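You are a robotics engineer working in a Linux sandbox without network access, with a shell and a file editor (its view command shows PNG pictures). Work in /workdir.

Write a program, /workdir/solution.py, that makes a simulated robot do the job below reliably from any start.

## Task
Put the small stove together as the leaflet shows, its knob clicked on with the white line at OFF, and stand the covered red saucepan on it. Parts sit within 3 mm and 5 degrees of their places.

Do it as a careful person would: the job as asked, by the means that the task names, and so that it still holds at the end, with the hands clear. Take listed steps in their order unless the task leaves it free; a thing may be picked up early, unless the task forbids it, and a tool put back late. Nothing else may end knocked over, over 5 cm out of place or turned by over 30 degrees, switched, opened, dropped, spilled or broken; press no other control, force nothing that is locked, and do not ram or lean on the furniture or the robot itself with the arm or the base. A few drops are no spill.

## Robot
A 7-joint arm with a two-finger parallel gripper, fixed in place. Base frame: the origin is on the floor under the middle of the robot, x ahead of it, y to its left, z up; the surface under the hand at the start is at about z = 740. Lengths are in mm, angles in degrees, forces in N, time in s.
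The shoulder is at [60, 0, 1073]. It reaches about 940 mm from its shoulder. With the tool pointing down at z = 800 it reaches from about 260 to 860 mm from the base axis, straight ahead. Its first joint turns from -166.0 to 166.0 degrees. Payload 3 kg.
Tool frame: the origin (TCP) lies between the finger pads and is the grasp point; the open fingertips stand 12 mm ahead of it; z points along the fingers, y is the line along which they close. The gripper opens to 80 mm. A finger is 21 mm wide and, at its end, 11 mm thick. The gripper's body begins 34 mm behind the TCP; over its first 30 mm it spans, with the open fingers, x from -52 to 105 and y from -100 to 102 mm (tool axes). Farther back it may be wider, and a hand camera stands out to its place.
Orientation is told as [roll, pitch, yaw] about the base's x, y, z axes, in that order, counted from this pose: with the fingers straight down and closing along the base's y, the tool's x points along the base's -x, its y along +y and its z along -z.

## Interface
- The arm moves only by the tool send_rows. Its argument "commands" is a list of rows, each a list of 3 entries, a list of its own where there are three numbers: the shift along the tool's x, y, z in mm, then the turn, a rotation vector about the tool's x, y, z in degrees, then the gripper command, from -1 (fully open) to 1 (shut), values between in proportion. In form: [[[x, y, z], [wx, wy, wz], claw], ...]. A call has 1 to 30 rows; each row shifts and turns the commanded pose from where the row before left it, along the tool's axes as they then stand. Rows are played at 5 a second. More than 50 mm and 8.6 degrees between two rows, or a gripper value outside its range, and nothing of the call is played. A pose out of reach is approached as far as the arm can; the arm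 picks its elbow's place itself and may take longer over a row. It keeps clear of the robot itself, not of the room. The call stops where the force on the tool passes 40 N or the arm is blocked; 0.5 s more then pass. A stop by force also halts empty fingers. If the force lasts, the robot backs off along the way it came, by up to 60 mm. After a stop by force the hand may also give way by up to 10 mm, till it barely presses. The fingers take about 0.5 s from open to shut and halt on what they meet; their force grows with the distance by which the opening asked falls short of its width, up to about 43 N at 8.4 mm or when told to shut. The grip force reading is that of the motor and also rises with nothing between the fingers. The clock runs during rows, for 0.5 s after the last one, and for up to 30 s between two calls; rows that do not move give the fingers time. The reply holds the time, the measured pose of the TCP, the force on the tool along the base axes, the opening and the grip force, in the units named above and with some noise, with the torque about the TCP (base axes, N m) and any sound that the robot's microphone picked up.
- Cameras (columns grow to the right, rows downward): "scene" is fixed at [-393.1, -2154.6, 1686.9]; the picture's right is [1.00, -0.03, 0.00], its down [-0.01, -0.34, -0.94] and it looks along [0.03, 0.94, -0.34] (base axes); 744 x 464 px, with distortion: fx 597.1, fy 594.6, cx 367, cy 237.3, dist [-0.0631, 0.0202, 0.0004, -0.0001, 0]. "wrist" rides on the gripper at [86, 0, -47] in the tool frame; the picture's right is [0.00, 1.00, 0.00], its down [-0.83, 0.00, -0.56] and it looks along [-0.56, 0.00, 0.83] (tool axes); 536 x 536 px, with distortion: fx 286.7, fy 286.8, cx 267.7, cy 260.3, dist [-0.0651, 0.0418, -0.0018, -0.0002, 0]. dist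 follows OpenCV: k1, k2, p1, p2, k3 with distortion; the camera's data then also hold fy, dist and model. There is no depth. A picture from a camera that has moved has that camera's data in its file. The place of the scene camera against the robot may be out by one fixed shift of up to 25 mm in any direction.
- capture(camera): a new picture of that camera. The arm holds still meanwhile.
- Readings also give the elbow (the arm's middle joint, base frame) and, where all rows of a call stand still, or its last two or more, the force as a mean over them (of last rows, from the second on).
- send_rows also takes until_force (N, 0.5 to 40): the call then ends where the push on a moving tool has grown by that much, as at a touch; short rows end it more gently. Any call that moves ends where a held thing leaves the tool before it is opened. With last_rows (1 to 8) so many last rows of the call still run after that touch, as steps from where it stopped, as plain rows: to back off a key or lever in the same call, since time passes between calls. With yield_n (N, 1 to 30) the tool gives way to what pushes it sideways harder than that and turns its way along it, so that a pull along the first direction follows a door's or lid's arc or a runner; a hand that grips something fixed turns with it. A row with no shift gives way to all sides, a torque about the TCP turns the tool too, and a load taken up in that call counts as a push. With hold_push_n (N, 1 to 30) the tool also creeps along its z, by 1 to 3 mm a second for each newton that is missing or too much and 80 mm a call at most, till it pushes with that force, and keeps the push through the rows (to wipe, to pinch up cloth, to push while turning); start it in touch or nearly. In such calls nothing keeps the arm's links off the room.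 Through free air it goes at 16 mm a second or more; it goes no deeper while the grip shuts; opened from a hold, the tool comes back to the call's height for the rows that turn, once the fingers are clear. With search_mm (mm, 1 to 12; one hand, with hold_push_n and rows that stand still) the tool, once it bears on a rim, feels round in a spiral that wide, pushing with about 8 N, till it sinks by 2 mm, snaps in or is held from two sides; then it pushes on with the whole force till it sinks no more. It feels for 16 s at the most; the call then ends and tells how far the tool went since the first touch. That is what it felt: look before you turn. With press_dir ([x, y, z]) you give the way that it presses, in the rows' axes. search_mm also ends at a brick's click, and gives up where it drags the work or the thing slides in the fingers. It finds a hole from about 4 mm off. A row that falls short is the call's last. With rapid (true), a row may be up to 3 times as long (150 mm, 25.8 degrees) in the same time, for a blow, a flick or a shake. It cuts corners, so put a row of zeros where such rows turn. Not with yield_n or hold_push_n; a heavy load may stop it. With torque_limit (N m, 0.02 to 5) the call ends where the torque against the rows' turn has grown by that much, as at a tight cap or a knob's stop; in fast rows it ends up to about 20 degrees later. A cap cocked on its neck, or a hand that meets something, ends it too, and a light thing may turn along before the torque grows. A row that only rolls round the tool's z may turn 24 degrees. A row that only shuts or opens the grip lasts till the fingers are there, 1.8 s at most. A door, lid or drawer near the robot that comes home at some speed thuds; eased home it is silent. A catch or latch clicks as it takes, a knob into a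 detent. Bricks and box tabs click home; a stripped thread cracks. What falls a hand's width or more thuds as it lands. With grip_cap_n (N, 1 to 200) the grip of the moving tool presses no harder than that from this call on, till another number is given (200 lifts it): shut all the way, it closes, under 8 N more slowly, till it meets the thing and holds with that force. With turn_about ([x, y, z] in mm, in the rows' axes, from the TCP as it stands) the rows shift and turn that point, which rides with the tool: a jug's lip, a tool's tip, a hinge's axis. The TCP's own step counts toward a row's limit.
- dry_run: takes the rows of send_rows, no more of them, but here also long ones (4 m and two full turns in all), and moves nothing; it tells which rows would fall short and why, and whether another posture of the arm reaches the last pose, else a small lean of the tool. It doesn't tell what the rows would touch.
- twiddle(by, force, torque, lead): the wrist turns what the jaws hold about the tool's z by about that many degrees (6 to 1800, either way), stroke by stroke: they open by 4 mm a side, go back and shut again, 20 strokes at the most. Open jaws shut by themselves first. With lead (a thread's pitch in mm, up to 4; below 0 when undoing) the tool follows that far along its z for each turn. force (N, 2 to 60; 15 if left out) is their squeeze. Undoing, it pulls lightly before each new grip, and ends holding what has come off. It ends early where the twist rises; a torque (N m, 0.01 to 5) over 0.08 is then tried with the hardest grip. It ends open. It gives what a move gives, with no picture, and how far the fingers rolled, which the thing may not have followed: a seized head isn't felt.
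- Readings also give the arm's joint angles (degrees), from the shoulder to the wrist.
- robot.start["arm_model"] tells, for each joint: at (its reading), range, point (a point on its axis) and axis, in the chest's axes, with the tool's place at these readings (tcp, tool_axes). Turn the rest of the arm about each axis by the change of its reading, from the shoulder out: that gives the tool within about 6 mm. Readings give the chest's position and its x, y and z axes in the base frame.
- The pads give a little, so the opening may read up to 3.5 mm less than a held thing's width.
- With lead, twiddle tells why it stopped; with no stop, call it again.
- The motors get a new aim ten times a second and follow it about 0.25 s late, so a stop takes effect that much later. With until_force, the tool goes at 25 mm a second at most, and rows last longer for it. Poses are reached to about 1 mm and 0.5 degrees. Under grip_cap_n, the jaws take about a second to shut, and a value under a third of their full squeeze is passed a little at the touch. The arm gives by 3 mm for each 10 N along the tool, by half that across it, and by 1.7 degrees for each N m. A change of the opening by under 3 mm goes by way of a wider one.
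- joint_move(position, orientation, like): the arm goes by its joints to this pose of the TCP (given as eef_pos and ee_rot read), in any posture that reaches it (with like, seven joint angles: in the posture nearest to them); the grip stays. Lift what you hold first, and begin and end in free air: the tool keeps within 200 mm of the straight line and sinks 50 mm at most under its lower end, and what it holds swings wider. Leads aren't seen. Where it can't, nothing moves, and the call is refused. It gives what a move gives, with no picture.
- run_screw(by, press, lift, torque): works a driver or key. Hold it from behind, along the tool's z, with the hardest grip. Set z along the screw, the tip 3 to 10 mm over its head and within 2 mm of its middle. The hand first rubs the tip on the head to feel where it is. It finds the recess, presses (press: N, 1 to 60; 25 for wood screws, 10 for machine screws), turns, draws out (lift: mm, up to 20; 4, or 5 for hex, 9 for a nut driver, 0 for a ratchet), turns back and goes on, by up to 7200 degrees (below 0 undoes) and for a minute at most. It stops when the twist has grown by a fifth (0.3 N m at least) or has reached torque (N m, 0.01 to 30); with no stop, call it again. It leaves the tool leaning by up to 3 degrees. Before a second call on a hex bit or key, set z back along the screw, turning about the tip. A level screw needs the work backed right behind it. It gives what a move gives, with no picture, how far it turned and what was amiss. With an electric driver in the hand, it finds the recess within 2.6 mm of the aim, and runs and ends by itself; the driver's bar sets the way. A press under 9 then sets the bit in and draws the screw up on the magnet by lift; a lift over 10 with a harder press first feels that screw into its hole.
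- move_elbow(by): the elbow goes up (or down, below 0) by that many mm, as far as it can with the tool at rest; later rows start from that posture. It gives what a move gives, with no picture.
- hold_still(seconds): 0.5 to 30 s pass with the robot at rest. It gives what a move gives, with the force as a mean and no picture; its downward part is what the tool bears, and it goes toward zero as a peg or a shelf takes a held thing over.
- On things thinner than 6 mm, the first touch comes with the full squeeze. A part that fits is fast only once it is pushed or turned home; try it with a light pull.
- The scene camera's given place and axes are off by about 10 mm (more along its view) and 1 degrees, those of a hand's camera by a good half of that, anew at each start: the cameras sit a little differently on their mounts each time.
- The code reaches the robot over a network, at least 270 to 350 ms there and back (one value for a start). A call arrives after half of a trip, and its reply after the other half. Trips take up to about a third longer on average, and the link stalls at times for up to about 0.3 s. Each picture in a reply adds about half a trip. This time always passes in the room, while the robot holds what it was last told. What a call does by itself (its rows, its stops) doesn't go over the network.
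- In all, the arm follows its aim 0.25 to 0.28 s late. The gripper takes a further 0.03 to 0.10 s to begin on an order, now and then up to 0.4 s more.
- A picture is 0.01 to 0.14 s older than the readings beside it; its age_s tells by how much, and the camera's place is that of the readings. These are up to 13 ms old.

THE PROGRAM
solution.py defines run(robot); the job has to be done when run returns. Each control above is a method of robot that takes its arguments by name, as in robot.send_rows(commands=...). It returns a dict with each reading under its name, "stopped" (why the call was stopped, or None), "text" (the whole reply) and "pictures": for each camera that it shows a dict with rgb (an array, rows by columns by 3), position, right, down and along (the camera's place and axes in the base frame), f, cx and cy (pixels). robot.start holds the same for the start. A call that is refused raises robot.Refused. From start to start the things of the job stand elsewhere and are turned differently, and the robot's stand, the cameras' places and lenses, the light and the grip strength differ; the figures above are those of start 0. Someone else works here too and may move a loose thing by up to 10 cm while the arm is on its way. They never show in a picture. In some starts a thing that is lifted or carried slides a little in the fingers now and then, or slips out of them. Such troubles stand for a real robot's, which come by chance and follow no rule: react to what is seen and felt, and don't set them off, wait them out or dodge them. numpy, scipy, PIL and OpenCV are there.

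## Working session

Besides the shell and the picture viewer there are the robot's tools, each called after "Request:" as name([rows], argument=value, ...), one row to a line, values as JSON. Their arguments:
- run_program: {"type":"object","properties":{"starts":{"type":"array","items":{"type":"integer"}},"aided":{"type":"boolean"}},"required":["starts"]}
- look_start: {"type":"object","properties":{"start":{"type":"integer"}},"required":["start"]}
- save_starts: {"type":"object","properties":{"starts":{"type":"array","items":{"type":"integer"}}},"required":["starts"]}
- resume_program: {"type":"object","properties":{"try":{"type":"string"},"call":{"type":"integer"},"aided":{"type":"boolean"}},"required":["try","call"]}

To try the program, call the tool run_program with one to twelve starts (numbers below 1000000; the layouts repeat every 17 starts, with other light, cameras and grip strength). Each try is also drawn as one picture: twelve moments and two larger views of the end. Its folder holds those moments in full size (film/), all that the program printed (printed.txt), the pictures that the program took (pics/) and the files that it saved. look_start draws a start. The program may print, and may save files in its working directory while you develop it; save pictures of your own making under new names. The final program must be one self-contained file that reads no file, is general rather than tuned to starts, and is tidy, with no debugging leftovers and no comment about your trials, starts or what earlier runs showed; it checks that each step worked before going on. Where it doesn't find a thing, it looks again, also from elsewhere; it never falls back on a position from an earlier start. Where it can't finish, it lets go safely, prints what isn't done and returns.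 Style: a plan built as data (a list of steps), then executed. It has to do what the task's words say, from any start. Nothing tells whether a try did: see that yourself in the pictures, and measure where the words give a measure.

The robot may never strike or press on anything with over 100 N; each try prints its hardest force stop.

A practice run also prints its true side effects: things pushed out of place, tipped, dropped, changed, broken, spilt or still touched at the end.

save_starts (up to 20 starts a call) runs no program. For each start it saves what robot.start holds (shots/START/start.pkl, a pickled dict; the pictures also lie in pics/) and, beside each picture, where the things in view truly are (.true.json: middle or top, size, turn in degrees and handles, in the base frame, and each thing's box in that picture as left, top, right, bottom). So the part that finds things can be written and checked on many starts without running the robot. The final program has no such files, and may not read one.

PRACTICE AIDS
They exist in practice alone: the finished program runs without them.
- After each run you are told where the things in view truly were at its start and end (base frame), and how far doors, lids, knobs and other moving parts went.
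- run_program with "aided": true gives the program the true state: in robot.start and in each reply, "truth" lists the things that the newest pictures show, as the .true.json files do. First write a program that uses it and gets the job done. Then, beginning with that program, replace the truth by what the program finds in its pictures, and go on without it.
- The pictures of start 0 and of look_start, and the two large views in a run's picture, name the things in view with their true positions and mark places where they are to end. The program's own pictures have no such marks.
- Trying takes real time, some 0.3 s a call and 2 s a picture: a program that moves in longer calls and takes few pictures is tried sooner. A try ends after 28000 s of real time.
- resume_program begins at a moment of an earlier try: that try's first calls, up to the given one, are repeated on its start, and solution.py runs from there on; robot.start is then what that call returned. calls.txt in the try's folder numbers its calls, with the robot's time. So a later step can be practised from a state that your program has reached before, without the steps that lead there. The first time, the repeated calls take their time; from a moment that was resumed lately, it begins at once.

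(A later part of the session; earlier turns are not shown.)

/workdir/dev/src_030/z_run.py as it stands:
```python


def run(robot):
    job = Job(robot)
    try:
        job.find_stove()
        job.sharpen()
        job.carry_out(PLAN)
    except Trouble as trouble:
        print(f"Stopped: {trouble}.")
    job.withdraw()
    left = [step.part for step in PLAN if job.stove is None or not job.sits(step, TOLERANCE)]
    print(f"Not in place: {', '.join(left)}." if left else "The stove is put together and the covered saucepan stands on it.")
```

```bash
cd /workdir; cat src/c_vision.py
```

```text
# ---------------------------------------------------------------- pictures

def finger_boxes(opening):
    """Both fingers in the tool frame: the pad, the bend and the root of each."""
    half = opening / 2
    sections = ((10.5, (0, 11), (-9, 12)), (10.5, (2, 18), (-22, -9)), (10.5, (8, 26), (-38, -22)))
    return [Box((-width, width), sorted(side * (half + y) for y in across), z)
            for side in (1, -1) for width, across, z in sections]


class Mount:
    """How far the hand camera sits off its stated place, and how firmly that is known in each direction."""

    def __init__(self):
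        self.error = np.eye(4)
        self.firmness = np.zeros((6, 6))


class Picture:
    STATED_MOUNT = shift(85.75, 0, -47.3) @ turn(y=-34.2) @ turn(z=90)

    def __init__(self, data, opening, mount):
        self.mount, self.opening = mount, opening
        self.rgb = np.ascontiguousarray(data["rgb"], np.uint8)
        self.stated = shift(*data["position"])
        left, _, right = np.linalg.svd(np.array([data["right"], data["down"], data["along"]], float).T)
        self.stated[:3, :3] = left @ right
        self.focal = np.array([data["f"], data.get("fy", data["f"])], float)
        self.centre = np.array([data["cx"], data["cy"]], float)
        self.distortion = np.array(data.get("dist", np.zeros(5)), float)
        self.tool = self.stated @ inverse(self.STATED_MOUNT)
        self.free = self.mask_hand()
        self.carried = []
        self.balanced = (self.rgb / self.white()).astype(np.float32)
        self.tones = cv2.GaussianBlur(np.sqrt(0.85 * self.balanced + 0.02), (0, 0), 0.6)

    @property
    def pose(self):
        return self.stated @ self.mount.error

    @property
    def eye(self):
        return self.pose[:3, 3]

    def white(self):
        """The colour that pale grey things have in this picture."""
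        colours = self.rgb[::4, ::4].reshape(-1, 3).astype(float)
        most, least = colours.max(1), colours.min(1)
        pale = colours[(least > 0.7 * most) & (most > 60) & (most < 245)]
        return np.median(pale, axis=0) if len(pale) > 100 else np.full(3, 150.0)

    def mask_hand(self):
        mask = np.ones(self.rgb.shape[:2], np.uint8)
        for box in finger_boxes(self.opening):
            cv2.fillConvexPoly(mask, cv2.convexHull(self.project(apply(self.tool, box.corners())).astype(np.int32)), 0)
        mask[-45:] = 0
        uncertain = np.array_equal(self.mount.error, np.eye(4))
        size = 51 if uncertain else 7
        return cv2.erode(mask, np.ones((size, size), np.uint8)) > 0

    def project(self, points):
        pose = self.pose
        local = (points - pose[:3, 3]) @ pose[:3, :3]
        depth = np.maximum(local[..., 2], 1e-3)
        x, y = (local[..., 0] / depth).clip(-2, 2), (local[..., 1] / depth).clip(-2, 2)
        k1, k2, p1, p2, k3 = self.distortion
        r2 = x * x + y * y
        gain = 1 + r2 * (k1 + r2 * (k2 + r2 * k3))
        return np.stack([x * gain + 2 * p1 * x * y + p2 * (r2 + 2 * x * x),
                         y * gain + 2 * p2 * x * y + p1 * (r2 + 2 * y * y)], -1) * self.focal + self.centre

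    def rays(self, pixels):
        """Unit directions in the camera's frame."""
        flat = ((pixels - self.centre) / self.focal).reshape(-1, 1, 2)
        flat = cv2.undistortPoints(flat, np.eye(3), self.distortion).reshape(-1, 2)
        return unit(np.c_[flat, np.ones(len(flat))])

    def shows(self, pixels):
        rows, columns = self.free.shape
        u, v = pixels[..., 0], pixels[..., 1]
        inside = (u > 2) & (u < columns - 3) & (v > 2) & (v < rows - 3)
        return inside & self.free[v.clip(0, rows - 1).astype(int), u.clip(0, columns - 1).astype(int)]

    def sees(self, places, screens=()):
        """Which places are in view.  screens are the (shape, pose) of things that may stand in the way."""
        seen = self.shows(self.project(places))
        for screen, frame in [*screens, *self.carried]:
            if seen.any():
                seen[seen] = ~screen.hides(apply(inverse(frame), places[seen]), apply(inverse(frame), self.eye))
        return seen

    def colours(self, places):
        return self.sample(self.project(places)[None], self.balanced)

    def sample(self, pixels, image=None):
        """Colours at a two-dimensional array of pixels."""
        pixels = pixels.astype(np.float32)
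        return cv2.remap(self.tones if image is None else image, pixels[..., 0], pixels[..., 1],
                         cv2.INTER_LINEAR, borderMode=cv2.BORDER_REPLICATE)


def ramp(values, low, high):
    return np.clip((values - low) / (high - low), 0, 1)


def tint(name, colours):
    """How well white-balanced colours answer to the name, from 0 to 1."""
    hue, saturation, value = np.moveaxis(cv2.cvtColor(colours, cv2.COLOR_RGB2HSV), -1, 0)
    if name == "black":
        return ramp(value, 0.7, 0.4) * ramp(saturation * value, 0.14, 0.07)
    if name == "pale":
        return ramp(value, 0.35, 0.55) * ramp(saturation, 0.42, 0.28)
    if name == "grey":
        return ramp(value, 0.2, 0.36) * ramp(saturation, 0.42, 0.28)
    if name == "line":
        return ramp(value, 1.1, 1.4)
    if name == "brass":
        return ramp(abs(hue - 41), 13, 8) * ramp(saturation, 0.3, 0.5)
    return ramp(abs(wrap(hue - 2)), 15, 9) * ramp(saturation, 0.3, 0.5)


def calibrate(pictures, mount):
    """Finds the camera's mounting error from features that several pictures share.

    Returns the places of those features.
    """
    sift = cv2.SIFT_create(contrastThreshold=0.012)
    features = []
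    for picture in pictures:
        grey = cv2.cvtColor(picture.rgb, cv2.COLOR_RGB2GRAY)
        keys, descriptors = sift.detectAndCompute(grey, picture.free.astype(np.uint8))
        if len(keys) > 10:
            features.append((picture, picture.rays(np.array([key.pt for key in keys]) - 0.25), descriptors))
    matches = []
    for (a, rays_a, keys_a), (b, rays_b, keys_b) in combinations(features, 2):
        for best, second in cv2.BFMatcher().knnMatch(keys_a, keys_b, k=2):
            if best.distance < 0.8 * second.distance:
                matches.append((a.stated, rays_a[best.queryIdx], b.stated, rays_b[best.trainIdx]))
    if len(matches) < 100:
        raise Trouble("too little shows in the pictures to calibrate the camera")
    pose_a, ray_a, pose_b, ray_b = (np.array(column) for column in zip(*matches))

    def crossing(x):
        error = shift(*x[:3]) @ turn(*x[3:])
        a, b = pose_a @ error, pose_b @ error
        way_a, way_b = np.einsum("nij,nj->ni", a[:, :3, :3], ray_a), np.einsum("nij,nj->ni", b[:, :3, :3], ray_b)
        normal, base = np.cross(way_a, way_b), b[:, :3, 3] - a[:, :3, 3]
        size = np.linalg.norm(normal, axis=1) + 1e-9
        depth_a, depth_b = ((np.cross(base, way) * normal).sum(1) / size ** 2 for way in (way_b, way_a))
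        miss = (base * normal).sum(1) / size / (np.hypot(depth_a, depth_b) + 1e-9) * pictures[0].focal[0]
        places = a[:, :3, 3] + way_a * depth_a[:, None]
        sound = (np.minimum(depth_a, depth_b) > 80) & (size > 0.1) & (abs(places[:, 2] - TABLE - 130) < 145)
        return miss, places, sound

    x = np.zeros(6)
    for limit in (14.0, 5.0, 2.0, 1.0):
        miss, places, sound = crossing(x)
        sound &= abs(miss) < limit
        solution = least_squares(lambda x: np.r_[crossing(x)[0][sound], 0.02 * x], x, loss="cauchy", f_scale=limit / 4)
        x = solution.x
    if sound.sum() < 80:
        raise Trouble("the pictures do not agree on the camera's place")
    mount.error, mount.firmness = shift(*x[:3]) @ turn(*x[3:]), np.linalg.qr(solution.jac, mode="r")
    for picture in pictures:
        picture.free = picture.mask_hand()
    return crossing(x)[1][sound]


def recalibrate(sightings, mount, rough):
    """Refines the mounting error from (picture, place) sightings of one landmark, whose height is known.

    Returns the landmark's place.
    """
    pixels = [picture.project(place) for picture, place in sightings]
    error = mount.error

    def misses(x):
        mount.error = error @ shift(*x[:3]) @ turn(*x[3:6])
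        seen = [picture.project(rough + x[6:]) - pixel for (picture, _), pixel in zip(sightings, pixels)]
        return np.r_[np.ravel(seen), 0.25 * mount.firmness @ x[:6], 0.8 * x[8]]

    x = least_squares(misses, np.zeros(9), loss="soft_l1", f_scale=0.6).x
    log("recal", x, misses(x))
    mount.error = error @ shift(*x[:3]) @ turn(*x[3:6])
    return rough + x[6:]


# ---------------------------------------------------------------- fitting shapes to pictures

PROFILE_STEP = 0.5
EDGE_CONTRAST = 0.03
RANDOM = np.random.default_rng(0)


def nudged(shape, pose, change):
    """The pose after a shift and a turn about the shape's middle, both in its own frame."""
    middle = shift(z=shape.height / 2)
    return pose @ middle @ shift(*change[:3]) @ turn(*change[3:]) @ inverse(middle)


def levelled(shape, pose):
    middle = shift(z=shape.top / 2)
    return upright(pose @ middle) @ inverse(middle)


def resting(shape, pose, height):
    """The pose raised or lowered until the shape lies on the ground at this height."""
    return shift(z=height - apply(pose, shape.surface(3.0))[:, 2].min()) @ pose


def edge_profiles(shape, pose, pictures, screens, reach):
    """Edge strength across each visible edge point, and how far a change of pose moves the point across."""
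    ticks = np.arange(-reach - PROFILE_STEP, reach + PROFILE_STEP * 1.5, PROFILE_STEP)
    profiles, slopes = [np.zeros((0, len(ticks) - 2))], [np.zeros((0, 6))]
    for picture in pictures:
        eye = apply(inverse(pose), picture.eye)
        points, ways = shape.outline(eye, 3.0 * np.linalg.norm(eye) / picture.focal[0])
        places = apply(pose, points)
        pixels = picture.project(places)
        seen = picture.sees(places, screens)
        if seen.sum() < 6:
            continue
        points, ways, pixels = points[seen], ways[seen], pixels[seen]
        along = unit(picture.project(apply(pose, points + 0.05 * ways)) - pixels)
        across = along[:, ::-1] * [1, -1]
        line = pixels[:, None] + ticks[:, None] * across[:, None]
        before, after = (picture.sample(line + side * along[:, None]) for side in (-0.8, 0.8))
        rise = np.linalg.norm((before + after)[:, 2:] - (before + after)[:, :-2], axis=-1) / 2
        skew = np.linalg.norm(after - before, axis=-1)[:, 1:-1] / 1.6
        profiles.append(np.maximum(rise - skew, 0))
        moved = [picture.project(apply(nudged(shape, pose, 0.05 * change), points)) for change in np.eye(6)]
        slopes.append(np.stack([((after - pixels) * across).sum(1) / 0.05 for after in moved], 1))
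    return np.vstack(profiles), np.vstack(slopes)


def ridges(profiles, blur):
    """Marks the places of the edges in the profiles, nearly regardless of their contrast."""
    peak = profiles >= cv2.dilate(profiles, np.ones((1, 3), np.uint8))
    marks = peak * profiles ** 2 / (profiles ** 2 + EDGE_CONTRAST ** 2)
    widest = int(2.5 * blur / PROFILE_STEP)
    padded = np.pad(marks, ((0, 0), (widest, widest)))
    return np.max([padded[:, widest + k:widest + k + marks.shape[1]] * np.exp(-0.5 * (k * PROFILE_STEP / blur) ** 2)
                   for k in range(-widest, widest + 1)], axis=0)


@dataclass
class Fit:
    pose: np.ndarray
    score: float = 0.0
    points: int = 0
    colour: float = 0.0


def fit(shape, guess, pictures, spread, screens=()):
    """Fits the shape's edges to the pictures.

    spread is how far the guess may be out along and about its x, y and z.
    The score is the share of the edges that the pictures bear out.
    """
    spread = np.array(spread, float) * [1, 1, 1, 1, 1, bool(shape.period)]
    change = np.zeros(6)
    for scale, blur in ((1.0, 1.6), (0.4, 1.0)):
        reach = 30 * scale
        profiles, slopes = edge_profiles(shape, nudged(shape, guess, change), pictures, screens, reach)
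        if len(profiles) < 15:
            return Fit(guess)
        some = slice(None, None, len(profiles) // 500 + 1)
        marks, slopes = ridges(profiles[some], blur), slopes[some]
        best = np.zeros((1, 6))
        for count, size in ((3000, 0.6), (1000, 0.25), (600, 0.1)):
            trials = best[RANDOM.integers(len(best), size=count)] + RANDOM.normal(size=(count, 6)) * spread * scale * size
            trials = np.vstack([best, trials])
            index = np.rint((trials @ slopes.T + reach) / PROFILE_STEP).astype(int).clip(0, marks.shape[1] - 1)
            merit = marks[np.arange(len(marks)), index].mean(1)
            merit -= 0.01 * (((change + trials) / (spread + 1e-9)) ** 2).sum(1)
            best = trials[np.argsort(-merit)[:12]]
        change += best[0]
    for blur in (1.2, 0.8, 0.8):
        reach = 4.0
        profiles, slopes = edge_profiles(shape, nudged(shape, guess, change), pictures, screens, reach)
        if len(profiles) < 15:
            return Fit(guess)
        rows = np.arange(len(profiles))
        ticks = np.arange(profiles.shape[1]) * PROFILE_STEP - reach
        merit = ridges(profiles, 0.1) * np.exp(-0.5 * (ticks / blur) ** 2)
        index = merit[:, 1:-1].argmax(1) + 1
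        left, top, right = (profiles[rows, index + k] for k in (-1, 0, 1))
        offset = ticks[index] + PROFILE_STEP * ((right - left) / (2 * (2 * top - left - right) + 1e-9)).clip(-0.5, 0.5)
        weight = merit[rows, index]
        stiffness = 4.0 / (spread + 1e-4) ** 2
        change += np.linalg.solve((slopes.T * weight) @ slopes + np.diag(stiffness),
                                  (slopes.T * weight) @ offset - stiffness * change)
    return Fit(nudged(shape, guess, change), float(weight.mean()), len(weight))


def fit_widening(shape, guess, pictures, spreads, screens):
    """Fits with each spread in turn, going on from the last fit only where the next is clearly better."""
    best = fit(shape, guess, pictures, spreads[0], screens)
    for spread in spreads[1:]:
        result = fit(shape, best.pose, pictures, spread, screens)
        if result.score > best.score + 0.08 and result.points > 0.6 * best.points:
            best = result
    return best
```

```bash
cd /workdir; cat src/d_search.py src/e_arm.py
```

```text
# ---------------------------------------------------------------- searching

class Plan:
    """The pictures redrawn as one view from above of a level area."""

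    def __init__(self, pictures, frame, half_size, cell, screens=()):
        self.frame, self.cell = frame, cell
        y, x = np.meshgrid(*(np.arange(-half, half + cell / 2, cell) for half in half_size[::-1]))
        self.places = apply(frame, np.stack([x, y, np.zeros_like(x)], -1))
        self.views = []
        for picture in pictures:
            sight = picture.eye - self.places
            distance = np.linalg.norm(sight, axis=-1)
            weight = picture.sees(self.places, screens) * ((sight[..., 2] / distance) ** 2 * 300 / distance) ** 2
            if weight.any():
                self.views.append((picture, picture.project(self.places), weight.astype(np.float32)))
        self.weight = sum(weight for _, _, weight in self.views) + np.full(x.shape, 1e-3, np.float32)

    def mean(self, measure):
        total = sum(weight * measure(picture, pixels) for picture, pixels, weight in self.views)
        return total / self.weight

    def tint(self, name):
        return self.mean(lambda picture, pixels: tint(name, picture.sample(pixels, picture.balanced)))

    def roundness(self, radii):
        """How much of circles of these radii shows round each place."""
        def directions(picture, pixels):
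            tones = picture.sample(pixels)
            gx, gy = (cv2.Sobel(tones, -1, dx, 1 - dx, scale=0.25) for dx in (0, 1))
            return ((gx + 1j * gy) ** 2).sum(-1) / ((gx ** 2 + gy ** 2).sum(-1) + 0.07 ** 2)

        edges = self.mean(directions)
        offsets = self.offsets(max(radii) + 4)
        kernel = sum(np.exp(-0.5 * ((abs(offsets) - radius) / 1.2) ** 2) / radius ** 0.5 for radius in radii)
        kernel = kernel / kernel.sum() * np.exp(2j * np.angle(offsets))
        return self.correlate(edges.real, kernel.real) + self.correlate(edges.imag, kernel.imag)

    def offsets(self, half_size):
        ticks = np.arange(-int(half_size / self.cell), int(half_size / self.cell) + 1) * self.cell
        return ticks[:, None] + 1j * ticks

    @staticmethod
    def correlate(values, kernel):
        return cv2.filter2D(np.float32(values), -1, np.float32(kernel), borderType=cv2.BORDER_CONSTANT)

    def peaks(self, values, count, least):
        """The places of the highest local maxima."""
        tops = (values >= cv2.dilate(values, np.ones((9, 9), np.uint8))) & (values > max(least, 0.3 * values.max()))
        return self.places[tops][np.argsort(-values[tops])[:count]]


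def find_board(pictures):
    """The rough frame of the stove, from the white board that it stands on."""
    plan = Plan(pictures, shift(300, 0, BOARD), (900, 1200), 6.0)
    pale = (2 * plan.tint("pale") - 1) * (plan.weight > 0.01)
    best = (0.45, None)
    for yaw in np.arange(-90, 90, 1.5):
        local = plan.offsets(500) * np.exp(-1j * np.radians(yaw))
        beyond = np.maximum(abs(local.real) - 185, abs(local.imag) - 420)
        inner, outer = (beyond < 0) & (beyond > -60), (beyond > 0) & (beyond < 40)
        match = plan.correlate(pale, (inner / inner.sum() - outer / outer.sum()) / 2)
        if match.max() > best[0]:
            best = (match.max(), shift(*plan.places.reshape(-1, 3)[match.argmax()]) @ turn(z=yaw))
    frame = best[1]
    if frame is None:
        raise Trouble("the stove's board does not show")
    return frame @ turn(z=0 if frame[:3, 0] @ frame[:3, 3] > 0 else 180) @ shift(x=30)


def best_views(pictures, pose, shape, screens, count=4):
    """The pictures that show a shape at this pose best."""
    spots = apply(pose, around(12) * shape.radius + UP * shape.height)
    worth = [picture.sees(spots, screens).mean() ** 2 / apart(picture.pose, pose) for picture in pictures]
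    return [pictures[i] for i in np.argsort(worth)[::-1][:count] if worth[i] > 0]


def find_stove(pictures, rough):
    """The stove's frame, from its burner tube and its spindle."""
    found = []
    for shape, place, radii, height in ((TUBE, shift(z=DECK), (9.4, 13.8), 21), (SPINDLE, SPINDLE_PLACE, (11.8,), 2)):
        plan = Plan(pictures, rough @ place @ shift(z=height), (130, 130), 1.0)
        guesses = [shift(*spot - UP * height) for spot in plan.peaks(plan.roundness(radii), 3, 0.05)]
        found.append([fit(shape, guess, best_views(pictures, guess, shape, (), 6), (2, 2, 1, 0, 0, 0)) for guess in guesses])
    span = np.hypot(*SPINDLE_PLACE[:2, 3])
    pairs = [(tube, spindle) for tube, spindle in product(*found)
             if abs(apart(tube.pose, spindle.pose) - span) < 3 and min(tube.score, spindle.score) > 0.25]
    if not pairs:
        raise Trouble("the burner tube and the spindle do not show")
    tube, spindle = max(pairs, key=lambda pair: pair[0].score + pair[1].score)
    return stove_frame(tube.pose, spindle.pose)


def stove_frame(tube, spindle):
    yaw = bearing(spindle[:3, 3] - tube[:3, 3]) - bearing(SPINDLE_PLACE[:3, 3])
    return shift(*tube[:2, 3], BOARD) @ turn(z=wrap(yaw))


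def find_leaflet(spots, stove):
    """The leaflet's stand as (box, pose), from the places of the features on its face."""
    local = apply(inverse(stove), spots)
    local = local[(local[:, 0] > 150) & (local[:, 0] < 520) & (local[:, 2] > 35) & (abs(local[:, 1]) < 400)]
    slope = np.tan(np.radians(29))
    foot, yaw, sides = 180.0, 0.0, (-300, 300)
    if len(local) > 20:
        feet = local[:, 0] - slope * local[:, 2]
        line = least_squares(lambda x: feet - x[0] - x[1] * local[:, 1], [np.median(feet), 0], loss="cauchy", f_scale=3)
        across = np.percentile(local[abs(line.fun) < 10, 1], [1, 99]) if (abs(line.fun) < 10).sum() > 15 else None
        if across is not None:
            foot, yaw, sides = line.x[0], -np.degrees(line.x[1]), (across[1] - 425, across[0] + 425)
    return Box((0, 150), sides, (-60, 300)), stove @ shift(x=foot) @ turn(z=yaw) @ turn(y=29)


def colour_match(part, pose, pictures, screens):
    """How well the part's groups of coloured spots show, the worst above all.  A line is judged against its two sides."""
    name, spots = part.colours[0]
    shares = []
    for name, spots in [(name, spots * [1, 1, 0.6])] if tumbled(pose) else part.colours:
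        values, places = [np.zeros(0)], apply(pose, spots)
        for picture in pictures:
            colours = picture.colours(places)
            if name == "line":
                colours /= 0.02 + sum(picture.colours(places + side * pose[:3, 1]) for side in (-3.2, 3.2)) / 2
            values.append(tint(name, colours)[0][picture.sees(places, screens)])
        values = np.concatenate(values)
        if len(values) > 3:
            shares.append(values.mean())
    return float(min(shares) + np.mean(shares)) / 2 if shares else 0.0


def merit(result):
    """How good a fit is.  A part is taken to lean only where that is clearly better."""
    return result.score * (0.2 + result.colour) * (1.0 if lean(result.pose) < 0.5 else 0.9)


def examine(part, guess, pictures, spread, screens=()):
    result = fit(part.shape, guess, pictures, spread, screens)
    result.colour = colour_match(part, result.pose, pictures, screens)
    return result


def convincing(result):
    return result.score > 0.3 and result.colour > 0.45


def borne_out(result):
    """Whether a close fit shows the part.  A share of a short outline is soon met by chance, so there colour counts too."""
    return result.score > 0.56 or (result.score > 0.33 and (result.points > 200 or convincing(result)))


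def beyond_doubt(result):
    return result.score > 0.62 and result.colour > 0.75


def identify(part, guess, pictures, screens):
    """Fits the part round a rough place, level or leaning, whichever way it is turned."""
    yaws = [0]
    if part.shape is KNOB:
        yaws = range(0, 360, 30)
    elif part.shape.period:
        yaws = [max(np.arange(0, part.shape.period, 2.0),
                    key=lambda yaw: colour_match(part, guess @ turn(z=yaw), pictures, screens))]
    results = []
    for start, tilt in ((levelled(part.shape, guess), 0.0), (guess, 0.7 * part.steepest)):
        spread = np.array([4, 4, 4, tilt, tilt, 15 if part.shape is KNOB else 4])
        best = max((examine(part, start @ turn(z=yaw), pictures, spread, screens) for yaw in yaws), key=merit)
        results += [best] + [examine(part, best.pose, pictures, spread * scale, screens) for scale in (0.8, 0.4)]
    return max(results, key=merit)


def identify_fallen(part, spot, pictures, screens):
    """Fits of a part that has fallen over at a spot on the ground."""
    guesses = [resting(part.shape, shift(*spot) @ rest @ shift(z=-part.shape.top / 2), spot[2]) for rest in part.rests]
    results = [examine(part, guess, pictures, (5, 5, 5, 10, 10, 10), screens) for guess in guesses]
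    for best in sorted(results, key=merit)[-3:]:
        results += [examine(part, best.pose @ turn(z=yaw), pictures, (2, 2, 2, 8, 8, 15), screens)
                    for yaw in (range(0, 180, 30) if part.shape.period else [0])]
    return results


def search(part, pictures, area, half_size, screens, lies):
    """Fits of the part, standing or lying, to the likeliest places on a level area."""
    radii, height = part.rims
    name, spots = part.colours[0]
    plan = Plan(pictures, area @ shift(z=height), half_size, 1.5, [screen for screen in screens if isinstance(screen[0], Box)])
    if not plan.views:
        return []
    inner, outer = np.hypot(spots[:, 0], spots[:, 1]).min() - 1, np.hypot(spots[:, 0], spots[:, 1]).max() + 1
    ring = (abs(plan.offsets(outer)) >= inner) & (abs(plan.offsets(outer)) <= outer)
    likely = (plan.roundness(radii) + 0.02).clip(0) * plan.correlate(plan.tint(name), ring / ring.sum()) ** 2
    results = []
    for spot in plan.peaks(likely, 5, 0.015):
        guess = shift(*spot - UP * height)
        if any(shape in (KNOB, CAP) and apart(guess, pose) < 20 for shape, pose in screens):
            continue
        views = best_views(pictures, guess, part.shape, screens)
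        results += identify_fallen(part, guess[:3, 3], views, screens) if lies else [identify(part, guess, views, screens)]
        if any(map(beyond_doubt, results)):
            break
    return results


# ---------------------------------------------------------------- the arm

SHOULDER = np.array([60.0, 0.0, 1073.0])
UPPER_ARM, FOREARM, WRIST_OFFSET = 327.0, 393.0, 88.0
DOWN = turn(y=180)
FULLY_OPEN = 80.0
FINGERTIP = 12.0


def wrist_of(tool):
    return apply(tool, [0, 0, -207]) - SHOULDER


def forearm_dip(span):
    """How much more steeply the forearm points down than the line from the shoulder to a wrist this far off."""
    return 12 + np.degrees(np.arccos(min(1.0, (span ** 2 + FOREARM ** 2 - UPPER_ARM ** 2) / (2 * span * FOREARM))))


def wrist_frame(tool, swing):
    """Where the arm's wrist lies, with the elbow swung off the top by an angle.  y is the axis of the sixth joint."""
    hub = forearm = wrist_of(tool)
    for _ in range(4):
        axis = unit(np.cross(forearm, tool[:3, 2]))
        centre = hub + WRIST_OFFSET * np.cross(axis, tool[:3, 2])
        dip = forearm_dip(np.linalg.norm(centre))
        forearm = apply(turn(*unit(centre) * swing) @ turn(*unit(np.cross(UP, centre)) * dip), centre)
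    along = unit(forearm - axis * (forearm @ axis))
    frame = shift(*centre + SHOULDER)
    frame[:3, :3] = np.c_[np.cross(axis, along), axis, along]
    return frame


def attitude(tool):
    """The tool's lean from straight down, as a rotation vector, and its yaw within the last joint's range."""
    level = tool @ DOWN
    swing = unit(np.cross(UP, level[:3, 2])) * lean(level)
    middle = bearing(wrist_of(tool)) + 45
    return swing, middle + wrap(heading(turn(*-swing) @ level) - middle)


def stretch(tool):
    wrist = wrist_of(tool)
    along = wrist @ tool[:3, 2]
    return np.hypot(np.linalg.norm(wrist - along * tool[:3, 2]) - WRIST_OFFSET, along)


def twist(tool):
    """How far the last joint is from the middle of its range."""
    return abs(attitude(tool)[1] - bearing(wrist_of(tool)) - 45)


def wrist_bend(tool):
    """How much more steeply the tool points down than the forearm.  Below zero the wrist flips over."""
    wrist = wrist_of(tool)
    outward = unit(wrist * [1, 1, 0])
    return bearing([tool[:3, 2] @ outward, -tool[2, 2]]) - bearing([wrist @ outward, -wrist[2]]) - forearm_dip(stretch(tool))


def reachable(tool):
    return stretch(tool) < 716 and twist(tool) < 155 and np.hypot(*wrist_of(tool)[:2]) > 230


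def course(start, end, stride):
    """The poses on the way from start to end, at most a stride apart, setting off and arriving gently.

    Where the arm can do it, the tool's lean turns with its yaw, which keeps a held thing level.
    """
    (swing_a, yaw_a), (swing_b, yaw_b) = attitude(start), attitude(end)
    own_a, own_b = apply(turn(z=-yaw_a), swing_a), apply(turn(z=-yaw_b), swing_b)
    turning = np.hypot(max(np.linalg.norm(swing_b - swing_a), np.linalg.norm(own_b - own_a)), yaw_b - yaw_a)
    count = int(max(apart(start, end) / stride, turning / 7.2)) + 1
    steps = np.ones(count) if stride < 10 or count < 2 else np.r_[1 / 3, 2 / 3, np.ones(count - 1), 2 / 3, 1 / 3]
    stages = [(t, shift(*start[:3, 3] + t * (end - start)[:3, 3]), turn(z=yaw_a + t * (yaw_b - yaw_a)))
              for t in np.cumsum(steps) / steps.sum()]
    level = [place @ yaw @ turn(*own_a + t * (own_b - own_a)) @ DOWN for t, place, yaw in stages]
    if all(reachable(pose) and stretch(pose) < max(700, stretch(start), stretch(end)) + 1 for pose in level):
        return level
    return [place @ turn(*swing_a + t * (swing_b - swing_a)) @ yaw @ DOWN for t, place, yaw in stages]


def viewpoint(target, towards, tilt, distance):
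    """The tool pose from which the camera looks at the target, along a heading and a tilt off straight down."""
    tool = shift(*target) @ turn(z=towards) @ turn(y=-tilt) @ shift(z=distance) @ turn(x=180) @ turn(z=-90)
    tool = tool @ inverse(Picture.STATED_MOUNT)
    for _ in range(80):
        if stretch(tool) > 700:
            tool = shift(*-5 * unit(wrist_of(tool))) @ tool
    return tool


class Arm:
    def __init__(self, robot):
        self.robot = robot
        self.mount = Mount()
        self.bias = np.eye(4)
        self.sounds = ""
        self.read(robot.start)
        self.aim = self.reading
        self.claw = float(np.clip(1 - self.opening / 40, -1, 1))

    @property
    def pose(self):
        """The tool's pose, reckoned as the pictures reckon it."""
        return self.reading @ self.bias

    def call(self, control, **arguments):
        try:
            return getattr(self.robot, control)(**arguments)
        except self.robot.Refused as refusal:
            raise Trouble(f"the robot refused: {refusal}") from refusal

    def read(self, reply):
        self.reading = shift(*reply["eef_pos"])
        self.reading[:3, :3] = Rotation.from_euler("xyz", reply["ee_rot"], degrees=True).as_matrix() @ DOWN[:3, :3]
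        self.opening = reply["grip_width"]
        log(); self.force = np.array(reply["contact_force"], float)
        self.leaning = "leant on" in reply["text"]
        self.joints = reply["joint angles"]
        self.sounds += str(reply.get("heard", ""))
        return reply

    def heard_click(self):
        return "snap" in self.sounds or "click" in self.sounds

    def rows(self, poses):
        """The rows that lead from the present aim through these poses."""
        aims = [self.aim] + [pose @ inverse(self.bias) for pose in poses]
        changes = [inverse(a) @ b for a, b in zip(aims, aims[1:])]
        return [[change[:3, 3].tolist(), rotation_vector(change).tolist(), self.claw] for change in changes]

    def through(self, goals, stride):
        return [pose for a, b in zip([self.aim @ self.bias, *goals], goals) for pose in course(a, b, stride)]

    def play(self, poses, **options):
        """Goes through the poses, one a row.  Returns why the arm was stopped, or None.

        The arm comes to rest a little off its aim, so the aim is reckoned from both the rows and the readings.
        """
        for first in range(0, len(poses), 30):
            some = poses[first:first + 30]
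            stopped = self.read(self.call("send_rows", commands=self.rows(some), **options))["stopped"]
            aim = some[-1] @ inverse(self.bias)
            miss = inverse(aim) @ self.reading
            share = 1.0 if stopped or apart(aim, self.reading) > 5 else 0.35
            self.aim = aim @ shift(*share * miss[:3, 3]) @ turn(*share * rotation_vector(miss))
            if stopped:
                return stopped
        return None

    def follow(self, goals, stride, **options):
        return self.play(self.through(goals, stride), **options)

    def can_follow(self, *goals):
        legs = [course(a, b, 40.0) for a, b in zip([self.aim @ self.bias, *goals], goals)]
        every = sum(map(len, legs)) // (30 - len(legs)) + 1
        poses = [pose for leg in legs for pose in leg[::-every][::-1]]
        reply = self.call("dry_run", commands=self.rows(poses))
        log("  dry", len(poses), reply["text"]) if reply.get("would fall short") else None
        return not reply.get("would fall short")

    def move(self, *goals, stride=40.0, **options):
        stopped = self.follow(goals, stride, **options)
        if stopped:
            raise Trouble(f"the arm was stopped: {stopped}")
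        if apart(self.pose, goals[-1]) > 12 or angle_between(self.pose, goals[-1]) > 4:
            raise OutOfReach("the arm fell short of a pose")

    def settle(self, goal, **options):
        """Moves to the goal and takes out what is left of the arm's error."""
        for _ in range(2):
            if apart(self.pose, goal) > 1.1 or angle_between(self.pose, goal) > 1.0:
                self.move(goal, stride=8.0, **options)
                log("    settle", inverse(goal) @ self.pose)

    def contorted(self):
        """Whether the shoulder joints have wound up against each other, which costs reach and precision."""
        return abs(self.joints[2]) > 65

    def unwind(self):
        """Takes the posture with the elbow on top.  The tool comes back to its pose, but needs room meanwhile."""
        azimuth = bearing(wrist_of(self.reading))
        angles = Rotation.from_matrix((self.reading @ DOWN)[:3, :3]).as_euler("xyz", degrees=True)
        self.read(self.call("joint_move", position=self.reading[:3, 3].tolist(), orientation=angles.tolist(),
                            like=[float(azimuth), -5, 0, 115, 0, 70, float(azimuth - attitude(self.reading)[1])]))
        self.aim = self.reading
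        log("  unwound", self.joints)

    def feel_for_hole(self):
        """Feels round with the held thing, which bears on a rim, until it sinks."""
        self.play([self.pose] * 2, hold_push_n=8, search_mm=5, press_dir=(-self.reading[2, :3]).tolist())
        self.aim = self.reading

    def grip(self, opening, **options):
        self.claw = float(np.clip(1 - opening / 40, -1, 1))
        self.play([self.aim @ self.bias], **options)

    def picture(self):
        data = self.call("capture", camera="wrist")["pictures"]["wrist"]
        picture = Picture(data, self.opening, self.mount)
        self.bias = inverse(self.reading) @ picture.tool
        return picture
```

```bash
cd /workdir; cat src/f_planning.py src/z_run.py; cat dev/tail_dev.py dev/full.py
```

```text
# ---------------------------------------------------------------- grasps and free space

LEAST_ROOM = 1.0


def drum(sections, count):
    """Points on circles of (y, radius) round the y axis."""
    return np.vstack([around(count)[:, [0, 2, 1]] * radius + (0, y, 0) for y, radius in sections])


HAND = np.vstack([
    Box((-31, 31), (-102, 102), (-105, -34)).surface(10.0), Box((32, 105), (-15, 15), (-85, -46)).surface(10.0),
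    Box((-52, -31), (-17, 17), (-85, -44)).surface(10.0), Box((-50, 50), (-50, 50), (-280, -105)).surface(25.0),
    drum([(y, np.sqrt((53 if y > 0 else 51) ** 2 - max(0, abs(y) - 60) ** 2)) for y in range(-105, 106, 10)], 32) - UP * 77])
WRIST = np.vstack([
    drum([(-55, 30), (-45, 52), (-15, 52), (15, 52), (45, 52), (70, 52), (95, 50), (115, 46), (130, 25)], 12),
    Box((-28, 28), (60, 120), (-160, -50)).surface(30.0)])


def hand_points(tool):
    """Points on the hand and on the wrist, wherever the elbow may have drifted to."""
    return np.vstack([apply(tool, HAND)] + [apply(wrist_frame(tool, swing), WRIST) for swing in (-20, 0, 20)])


@cache
def finger_points(opening):
    return np.vstack([box.surface(4.0) for box in finger_boxes(opening)])


def clearance(points, obstacles):
    """The least distance of the points from the table and the obstacles, counted up to 40 mm."""
    least = np.minimum(40.0, points[:, 2].min() - TABLE)
    for shape, pose in obstacles:
        local = pose[:3, :3].T @ (points - pose[:3, 3]).T
        if isinstance(shape, Shape):
            local = local[:, abs(local).max(0) < max(shape.span, shape.top) + least]
        if local.size:
            least = np.minimum(least, shape.distance(local.T).min())
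    return least


def ranked(choices, *costs):
    """Yields (total cost, choice), the cheapest first.  A cost is worked out only once it matters."""
    heap = [(0.0, 0, number) for number in range(len(choices))]
    while heap:
        total, stage, number = heappop(heap)
        if stage == len(costs):
            yield total, choices[number]
        elif (total := total + costs[stage](choices[number])) < np.inf:
            heappush(heap, (total, stage + 1, number))


def strain(tool):
    """What it costs to be near the arm's limits; infinite beyond them."""
    length, roll, radius, bend = stretch(tool), twist(tool) / 150, np.hypot(*wrist_of(tool)[:2]), wrist_bend(tool)
    if not reachable(tool) or radius < 290 or bend < -25:
        return np.inf
    return max(0.0, (length - 680) / 20, 2 * (length - 706), (330 - radius) / 10) + roll ** 4 + 0.1 * roll + max(0.0, -5 - bend)


def crowding(tool, opening, obstacles):
    """What the nearness of obstacles costs; infinite where the hand does not fit."""
    fingers = clearance(apply(shift(z=1.5) @ tool, finger_points(round(opening))), obstacles)
    hand = clearance(hand_points(tool), obstacles) if fingers > 0.8 else 0.0
    return np.inf if hand < LEAST_ROOM else max(0.0, 6 - fingers) ** 2 / 8 + max(0.0, 60 / hand - 3)


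@dataclass(eq=False)
class Grasp:
    """The tool's pose in a part's frame, the way out of it, the width that it holds and the opening with which it comes.

    A grasp that is not firm may turn the part in the fingers.  It only serves to fetch the part out of a tight spot.
    """
    pose: np.ndarray
    way_out: np.ndarray
    width: float
    opening: float
    cost: float
    firm: bool = True

    def fits(self, opening):
        """Whether the shut fingers stand as far apart as they do on the part."""
        return max(0.6, self.width - 6 if self.firm else 5) < opening < self.width + 3.5

    def tool(self, place, back=0.0):
        """The tool's pose at the part, or drawn back from it: along the way out at first, then straight up."""
        first = min(back, 25.0)
        return shift(z=back - first) @ place @ shift(*self.way_out * first) @ self.pose


def grasps(spot, yaws, width, opening, tilts=(0, 10, -10, 20, -20, 30, 38, 46), cost=0.0, base=np.eye(4)):
    """Grasps whose pads reach down to a spot, turned about the upright through it and tilted about their closing line."""
    return [Grasp(base @ shift(*spot) @ turn(z=yaw) @ shift(z=FINGERTIP / np.cos(np.radians(tilt))) @ turn(y=tilt) @ DOWN,
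                  base[:3, 2], width, opening, cost + (tilt / 20) ** 2 * (2 if tilt < 0 else 1))
            for yaw in yaws for tilt in tilts]


ALL_ROUND = range(0, 360, 10)
GRASPS = {
    "drip tray": [grasp for yaw in ALL_ROUND
                  for grasp in grasps((0, 0, 0), (90, 270), 2.6, 11, (0,),
                                      base=turn(z=yaw) @ shift(71.6, 0, 8) @ turn(y=24))],
    "burner base": grasps((0, 0, 15), ALL_ROUND, 58, 78) + grasps((0, 0, 21), ALL_ROUND, 58, 72, cost=1.5),
    "flame ring": grasps((0, 0, 7.5), ALL_ROUND, 58, 78) + grasps((0, 0, 8.5), range(0, 360, 5), 58, 70, cost=1.5),
    "burner cap": grasps((0, 0, 7.5), ALL_ROUND, 32.4, 50),
    "pan support": [grasp for yaw in (0, 90, 180, 270) for facing, cost in ((180, 0.0), (0, 2.0))
                    for grasp in grasps((46, 0, 51), (facing,), 4.4, 22, cost=cost, base=turn(z=yaw))],
    "knob": (grasps((0, 0, 18.5), (0, 180), 11, 28) + grasps((0, 0, 18.5), (90, 270), 28.8, 44, cost=1.0)
             + [replace(grasp, firm=False) for grasp in grasps((0, 0, 4), ALL_ROUND, 31.6, 48)]),
    "saucepan": [grasp for yaw in range(80, 281, 20)
                 for grasp in grasps((0, 0, 0), (90, 270), 4.8, 20, (0, 10), abs(yaw - 180) / 100,
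                                     base=turn(z=yaw) @ shift(58.2, 0, 46) @ turn(y=3.4))],
    "lid": grasps((0, 0, 23), ALL_ROUND, 25.2, 46),
}

# The width of each small part, and the lowest and highest that the pads may reach down to on it.
PINCHES = {"burner base": (58, 15, 24), "flame ring": (58, 7, 11), "burner cap": (32.4, 6, 10), "knob": (31, 18, 24)}


# The height of the middle of each small part's widest band.
GIRTHS = {"burner base": 25.0, "flame ring": 11.0, "burner cap": 9.7, "knob": 7.3}


def way_room(grasp, place, obstacles):
    """The least free space round the hand on its way out of a grasp."""
    return clearance(np.vstack([hand_points(grasp.tool(place, back)) for back in (0, 12, 25, 50)]), obstacles)


def pinches(name, place, obstacles):
    """Grasps of a small part, askew and off its middle, that leave the hand most room: one for each quarter turn."""
    width, lowest, highest = PINCHES[name]

    def grasp_of(yaw, tilt, roll, along, across, height):
        base = turn(z=yaw) @ shift(z=height - 0.45 * width * abs(np.sin(np.radians(roll)))) @ turn(x=roll) @ shift(along, across)
        cost = (roll / 12) ** 2 + (along / 5) ** 2 + (across / 6) ** 2 + ((height - lowest) / 3) ** 2
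        grasp, = grasps((0, 0, 0), (0,), width, min(FULLY_OPEN, width + 11 + 2 * abs(across)), (tilt,), cost, base)
        return replace(grasp, way_out=place[2, :3], firm=False)

    def tightness(x):
        grasp = grasp_of(*x)
        tool = grasp.tool(place)
        room = min(14.0, 3 * (715 - stretch(tool)), 155 - twist(tool))
        if room > -30:
            fingers = clearance(apply(tool, finger_points(round(grasp.opening))), obstacles)
            room = min(room, 3 * fingers, clearance(apply(tool, HAND), obstacles))
        return grasp.cost + max(0.0, (stretch(tool) - 700) / 6) ** 2 - room - 5 * min(room, 4.0)

    bounds = [(-30, 52), (-32, 32), (-6, 6), (-7, 7), (lowest, highest)]
    return [grasp_of(*differential_evolution(tightness, [(yaw, yaw + 90), *bounds], popsize=10, maxiter=35, polish=False,
                                             seed=RANDOM).x) for yaw in (0, 90, 180, 270)]


def righting_grasps(name, place):
    """Grasps across a small part that has fallen over.  They lean towards its top, so that the hand can turn it back up.

    Just over the ground the hand can lean by 55 degrees with its camera on top, and by 28 with it below.
    A part that lies upside down is first turned onto its side.
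    """
    width, middle = 2 * SHAPES[name].radius, apply(place, UP * GIRTHS[name])
    bearings = range(0, 360, 30) if lean(place) > 160 else [bearing(place[:3, 2])]
    needed = lean(place) - (90 if lean(place) > 150 else 30)
    options = []
    for towards, tilt, lift, (facing, beyond) in product(bearings, range(0, 56, 5), (0, 3.5, 7), ((0, 28), (180, 55))):
        tool = shift(*middle + UP * lift) @ turn(z=towards) @ turn(y=tilt) @ shift(z=FINGERTIP - 5) @ turn(z=facing) @ DOWN
        pose, cost = inverse(place) @ tool, max(0.0, needed - tilt - beyond) * 0.7 + (tilt / 40) ** 2 + lift / 2
        options.append(Grasp(pose, -pose[:3, 2], width, min(FULLY_OPEN, width + 16), cost, firm=False))
    return options


def tipped(name, place, grasp, angle):
    """The place with the part tipped, so that the hand that holds it is nearer to upright by the angle."""
    spot, axis = place[:3, 3], unit(np.cross(UP, grasp.tool(place)[:3, 2]))
    return resting(SHAPES[name], shift(*spot) @ turn(*axis * angle) @ shift(*-spot) @ place, spot[2])


def run(robot):
    job = Job(robot)
    try:
        job.survey()
        job.carry_out(PLAN)
    except Trouble as trouble:
        print(f"Stopped: {trouble}.")
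    job.withdraw()
    left = [step.part for step in PLAN if job.stove is None or not job.sits(step, TOLERANCE)]
    print(f"Not in place: {', '.join(left)}." if left else "The stove is put together and the covered saucepan stands on it.")


# ================= development only
import pickle, time, traceback
np.set_printoptions(precision=2, suppress=True, linewidth=200)
def _fmt(w):
    if isinstance(w, Fit): return f"[s{w.score:.2f} c{w.colour:.2f} n{w.points}]"
    if isinstance(w, np.ndarray) and w.shape == (4, 4): return f"({' '.join(f'{v:.1f}' for v in w[:3,3])}|{' '.join(f'{v:.1f}' for v in rotation_vector(w))})"
    if isinstance(w, np.ndarray): return "[" + " ".join(f"{v:.1f}" for v in w) + "]"
    return str(w)[:400]
CALLS = [0]; ARM = []; TRUTH = {}
def log(*words): words and print(f"#{CALLS[0]}", *map(_fmt, words))
class Counting:
    def __init__(s, r): s._r = r; s.start = r.start; s.Refused = r.Refused
    def __getattr__(s, n):
        def f(**k):
            CALLS[0] += 1
            r = getattr(s._r, n)(**k)
            for t in r.get("truth") or []:
                if "centre" in t: TRUTH[t["name"]] = t
            if n == "send_rows":
                extra = " | ".join(l for l in r["text"].split("\n") if l.split(":")[0] not in ("time", "eef_pos", "ee_rot", "contact_force", "moment", "grip_width", "gripper_force", "joint angles", "elbow", "chest position", "chest axes", "joints allow a turn about the tool's z of", "mean force"))
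                ARM.append(f"#{CALLS[0]} {len(k['commands'])}r {r['eef_pos']} {r['ee_rot']} F{r['contact_force']} w{r['grip_width']} q{r['joint angles']} {extra[:300]}")
                open("arm.txt", "w").write("\n".join(ARM) + "\n")
            return r
        return f
def dump(job, tag):
    pickle.dump(dict(stove=job.stove, leaflet=[(f[0].low, f[0].high, f[1]) for f in job.fixtures[3:]], places=job.places, held=None, error=job.arm.mount.error, claw=job.arm.claw, calls=CALLS[0]), open(f"state_{CALLS[0]}.pkl", "wb"))
    log("state", tag)
def load(job, path):
    d = pickle.load(open(path, "rb"))
    job.stove, job.places, job.held, job.arm.mount.error, job.arm.claw = d["stove"], d["places"], d["held"], d["error"], d["claw"]
    job.fixtures = [(box, job.stove) for box in (STOVE_BODY, STOVE_INLET, WORK_BOARD)] + [(Box(*zip(a, b)), p) for a, b, p in d["leaflet"]]
    CALLS[0] = d["calls"]
def tries(job, f, *a):
    for k in range(3):
        try: return f(*a)
        except Trouble as t:
            log('TROUBLE', t)
            if job.held: raise
            job.arm.grip(job.arm.opening+10); job.arm.move(shift(z=60) @ job.arm.pose); job.arm.grip(80)
FITS = []
_measure = Job.measure
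def _recording(self, name, guess, pictures, spread, *more, **k):
    r = _measure(self, name, guess, pictures, spread, *more, **k)
    FITS.append(dict(call=CALLS[0], name=name, guess=guess, spread=spread, pose=r, pics=[(p.stated[:3, 3], p.opening) for p in pictures], error=self.arm.mount.error))
    pickle.dump(FITS, open("fits.pkl", "wb"))
    return r
Job.measure = _recording
def from_log(job, run):
    import re
    L = open(f"/workdir/runs/{run}/log.txt").read().split("\n")
    P = lambda l: (lambda v: shift(*v[:3]) @ turn(*v[3:]))([float(x) for x in re.findall(r"\(([^()]*\|[^()]*)\)", l)[-1].replace("|", " ").split()])
    line = [l for l in L if " stove (" in l][0]; stove = P(line); upto = int(line.split()[0][1:])
    job.set_stove(stove); job.fixtures += [(Box((0, 150), (-260, 260), (-60, 300)), stove @ shift(230) @ turn(y=29))]
    for l in L:
        m = re.match(r"#(\d+) found (.*) \[", l)
        if m and int(m[1]) <= upto: job.places[m[2]] = stove @ P(l)
    job.arm.mount.error = pickle.load(open(f"/workdir/runs/{run}/fits.pkl", "rb"))[0]["error"]
    CALLS[0] = upto
_lines = []
def log(*words):
    if not words: return
    line = f"#{CALLS[0]} " + " ".join(map(_fmt, words)); _lines.append(line)
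    open("log.txt", "w").write("\n".join(_lines) + "\n")
    if words and str(words[0]).startswith("TROUBLE"): print(line[:130])
_run = run
def run(robot):
    _run(Counting(robot)); print("cpu", round(time.process_time()))
    if "small steel stove" in TRUTH:
        st = TRUTH["small steel stove"]; F = shift(*st["centre"][:2], 746) @ turn(z=st["yaw"] + 90) @ shift(24.5, 10, 0); o = []
        for n, back, x, y, z, yaw, per in (("drip tray",0,0,0,828,0,0),("burner base",0,0,0,840,0,0),("brass flame ring",0,0,0,859,0,0),("burner cap",0,0,0,871,0,0),("small pan support",0,0,0,853,0,90),("stove knob",0,-123,-82,837,0,360),("red saucepan",58,0,0,926,160,360),("red saucepan lid",0,0,0,967,0,0)):
            t = TRUTH.get(n)
            if t is None: o.append("?"); continue
            c = np.array(t["centre"]) - back * turn(z=t["yaw"])[:3, 0]
            o.append(f"{n.split()[-1]} {np.hypot(*(c - apply(F, (x, y, 0)))[:2]):.1f}/{c[2] - z:.0f}" + (f"/{wrap(t['yaw'] - st['yaw'] - yaw, per):.0f}d" if per else "") + (f" TILT{t['tilt']}" if t.get("tilt") else ""))
        print(" | ".join(o))
```

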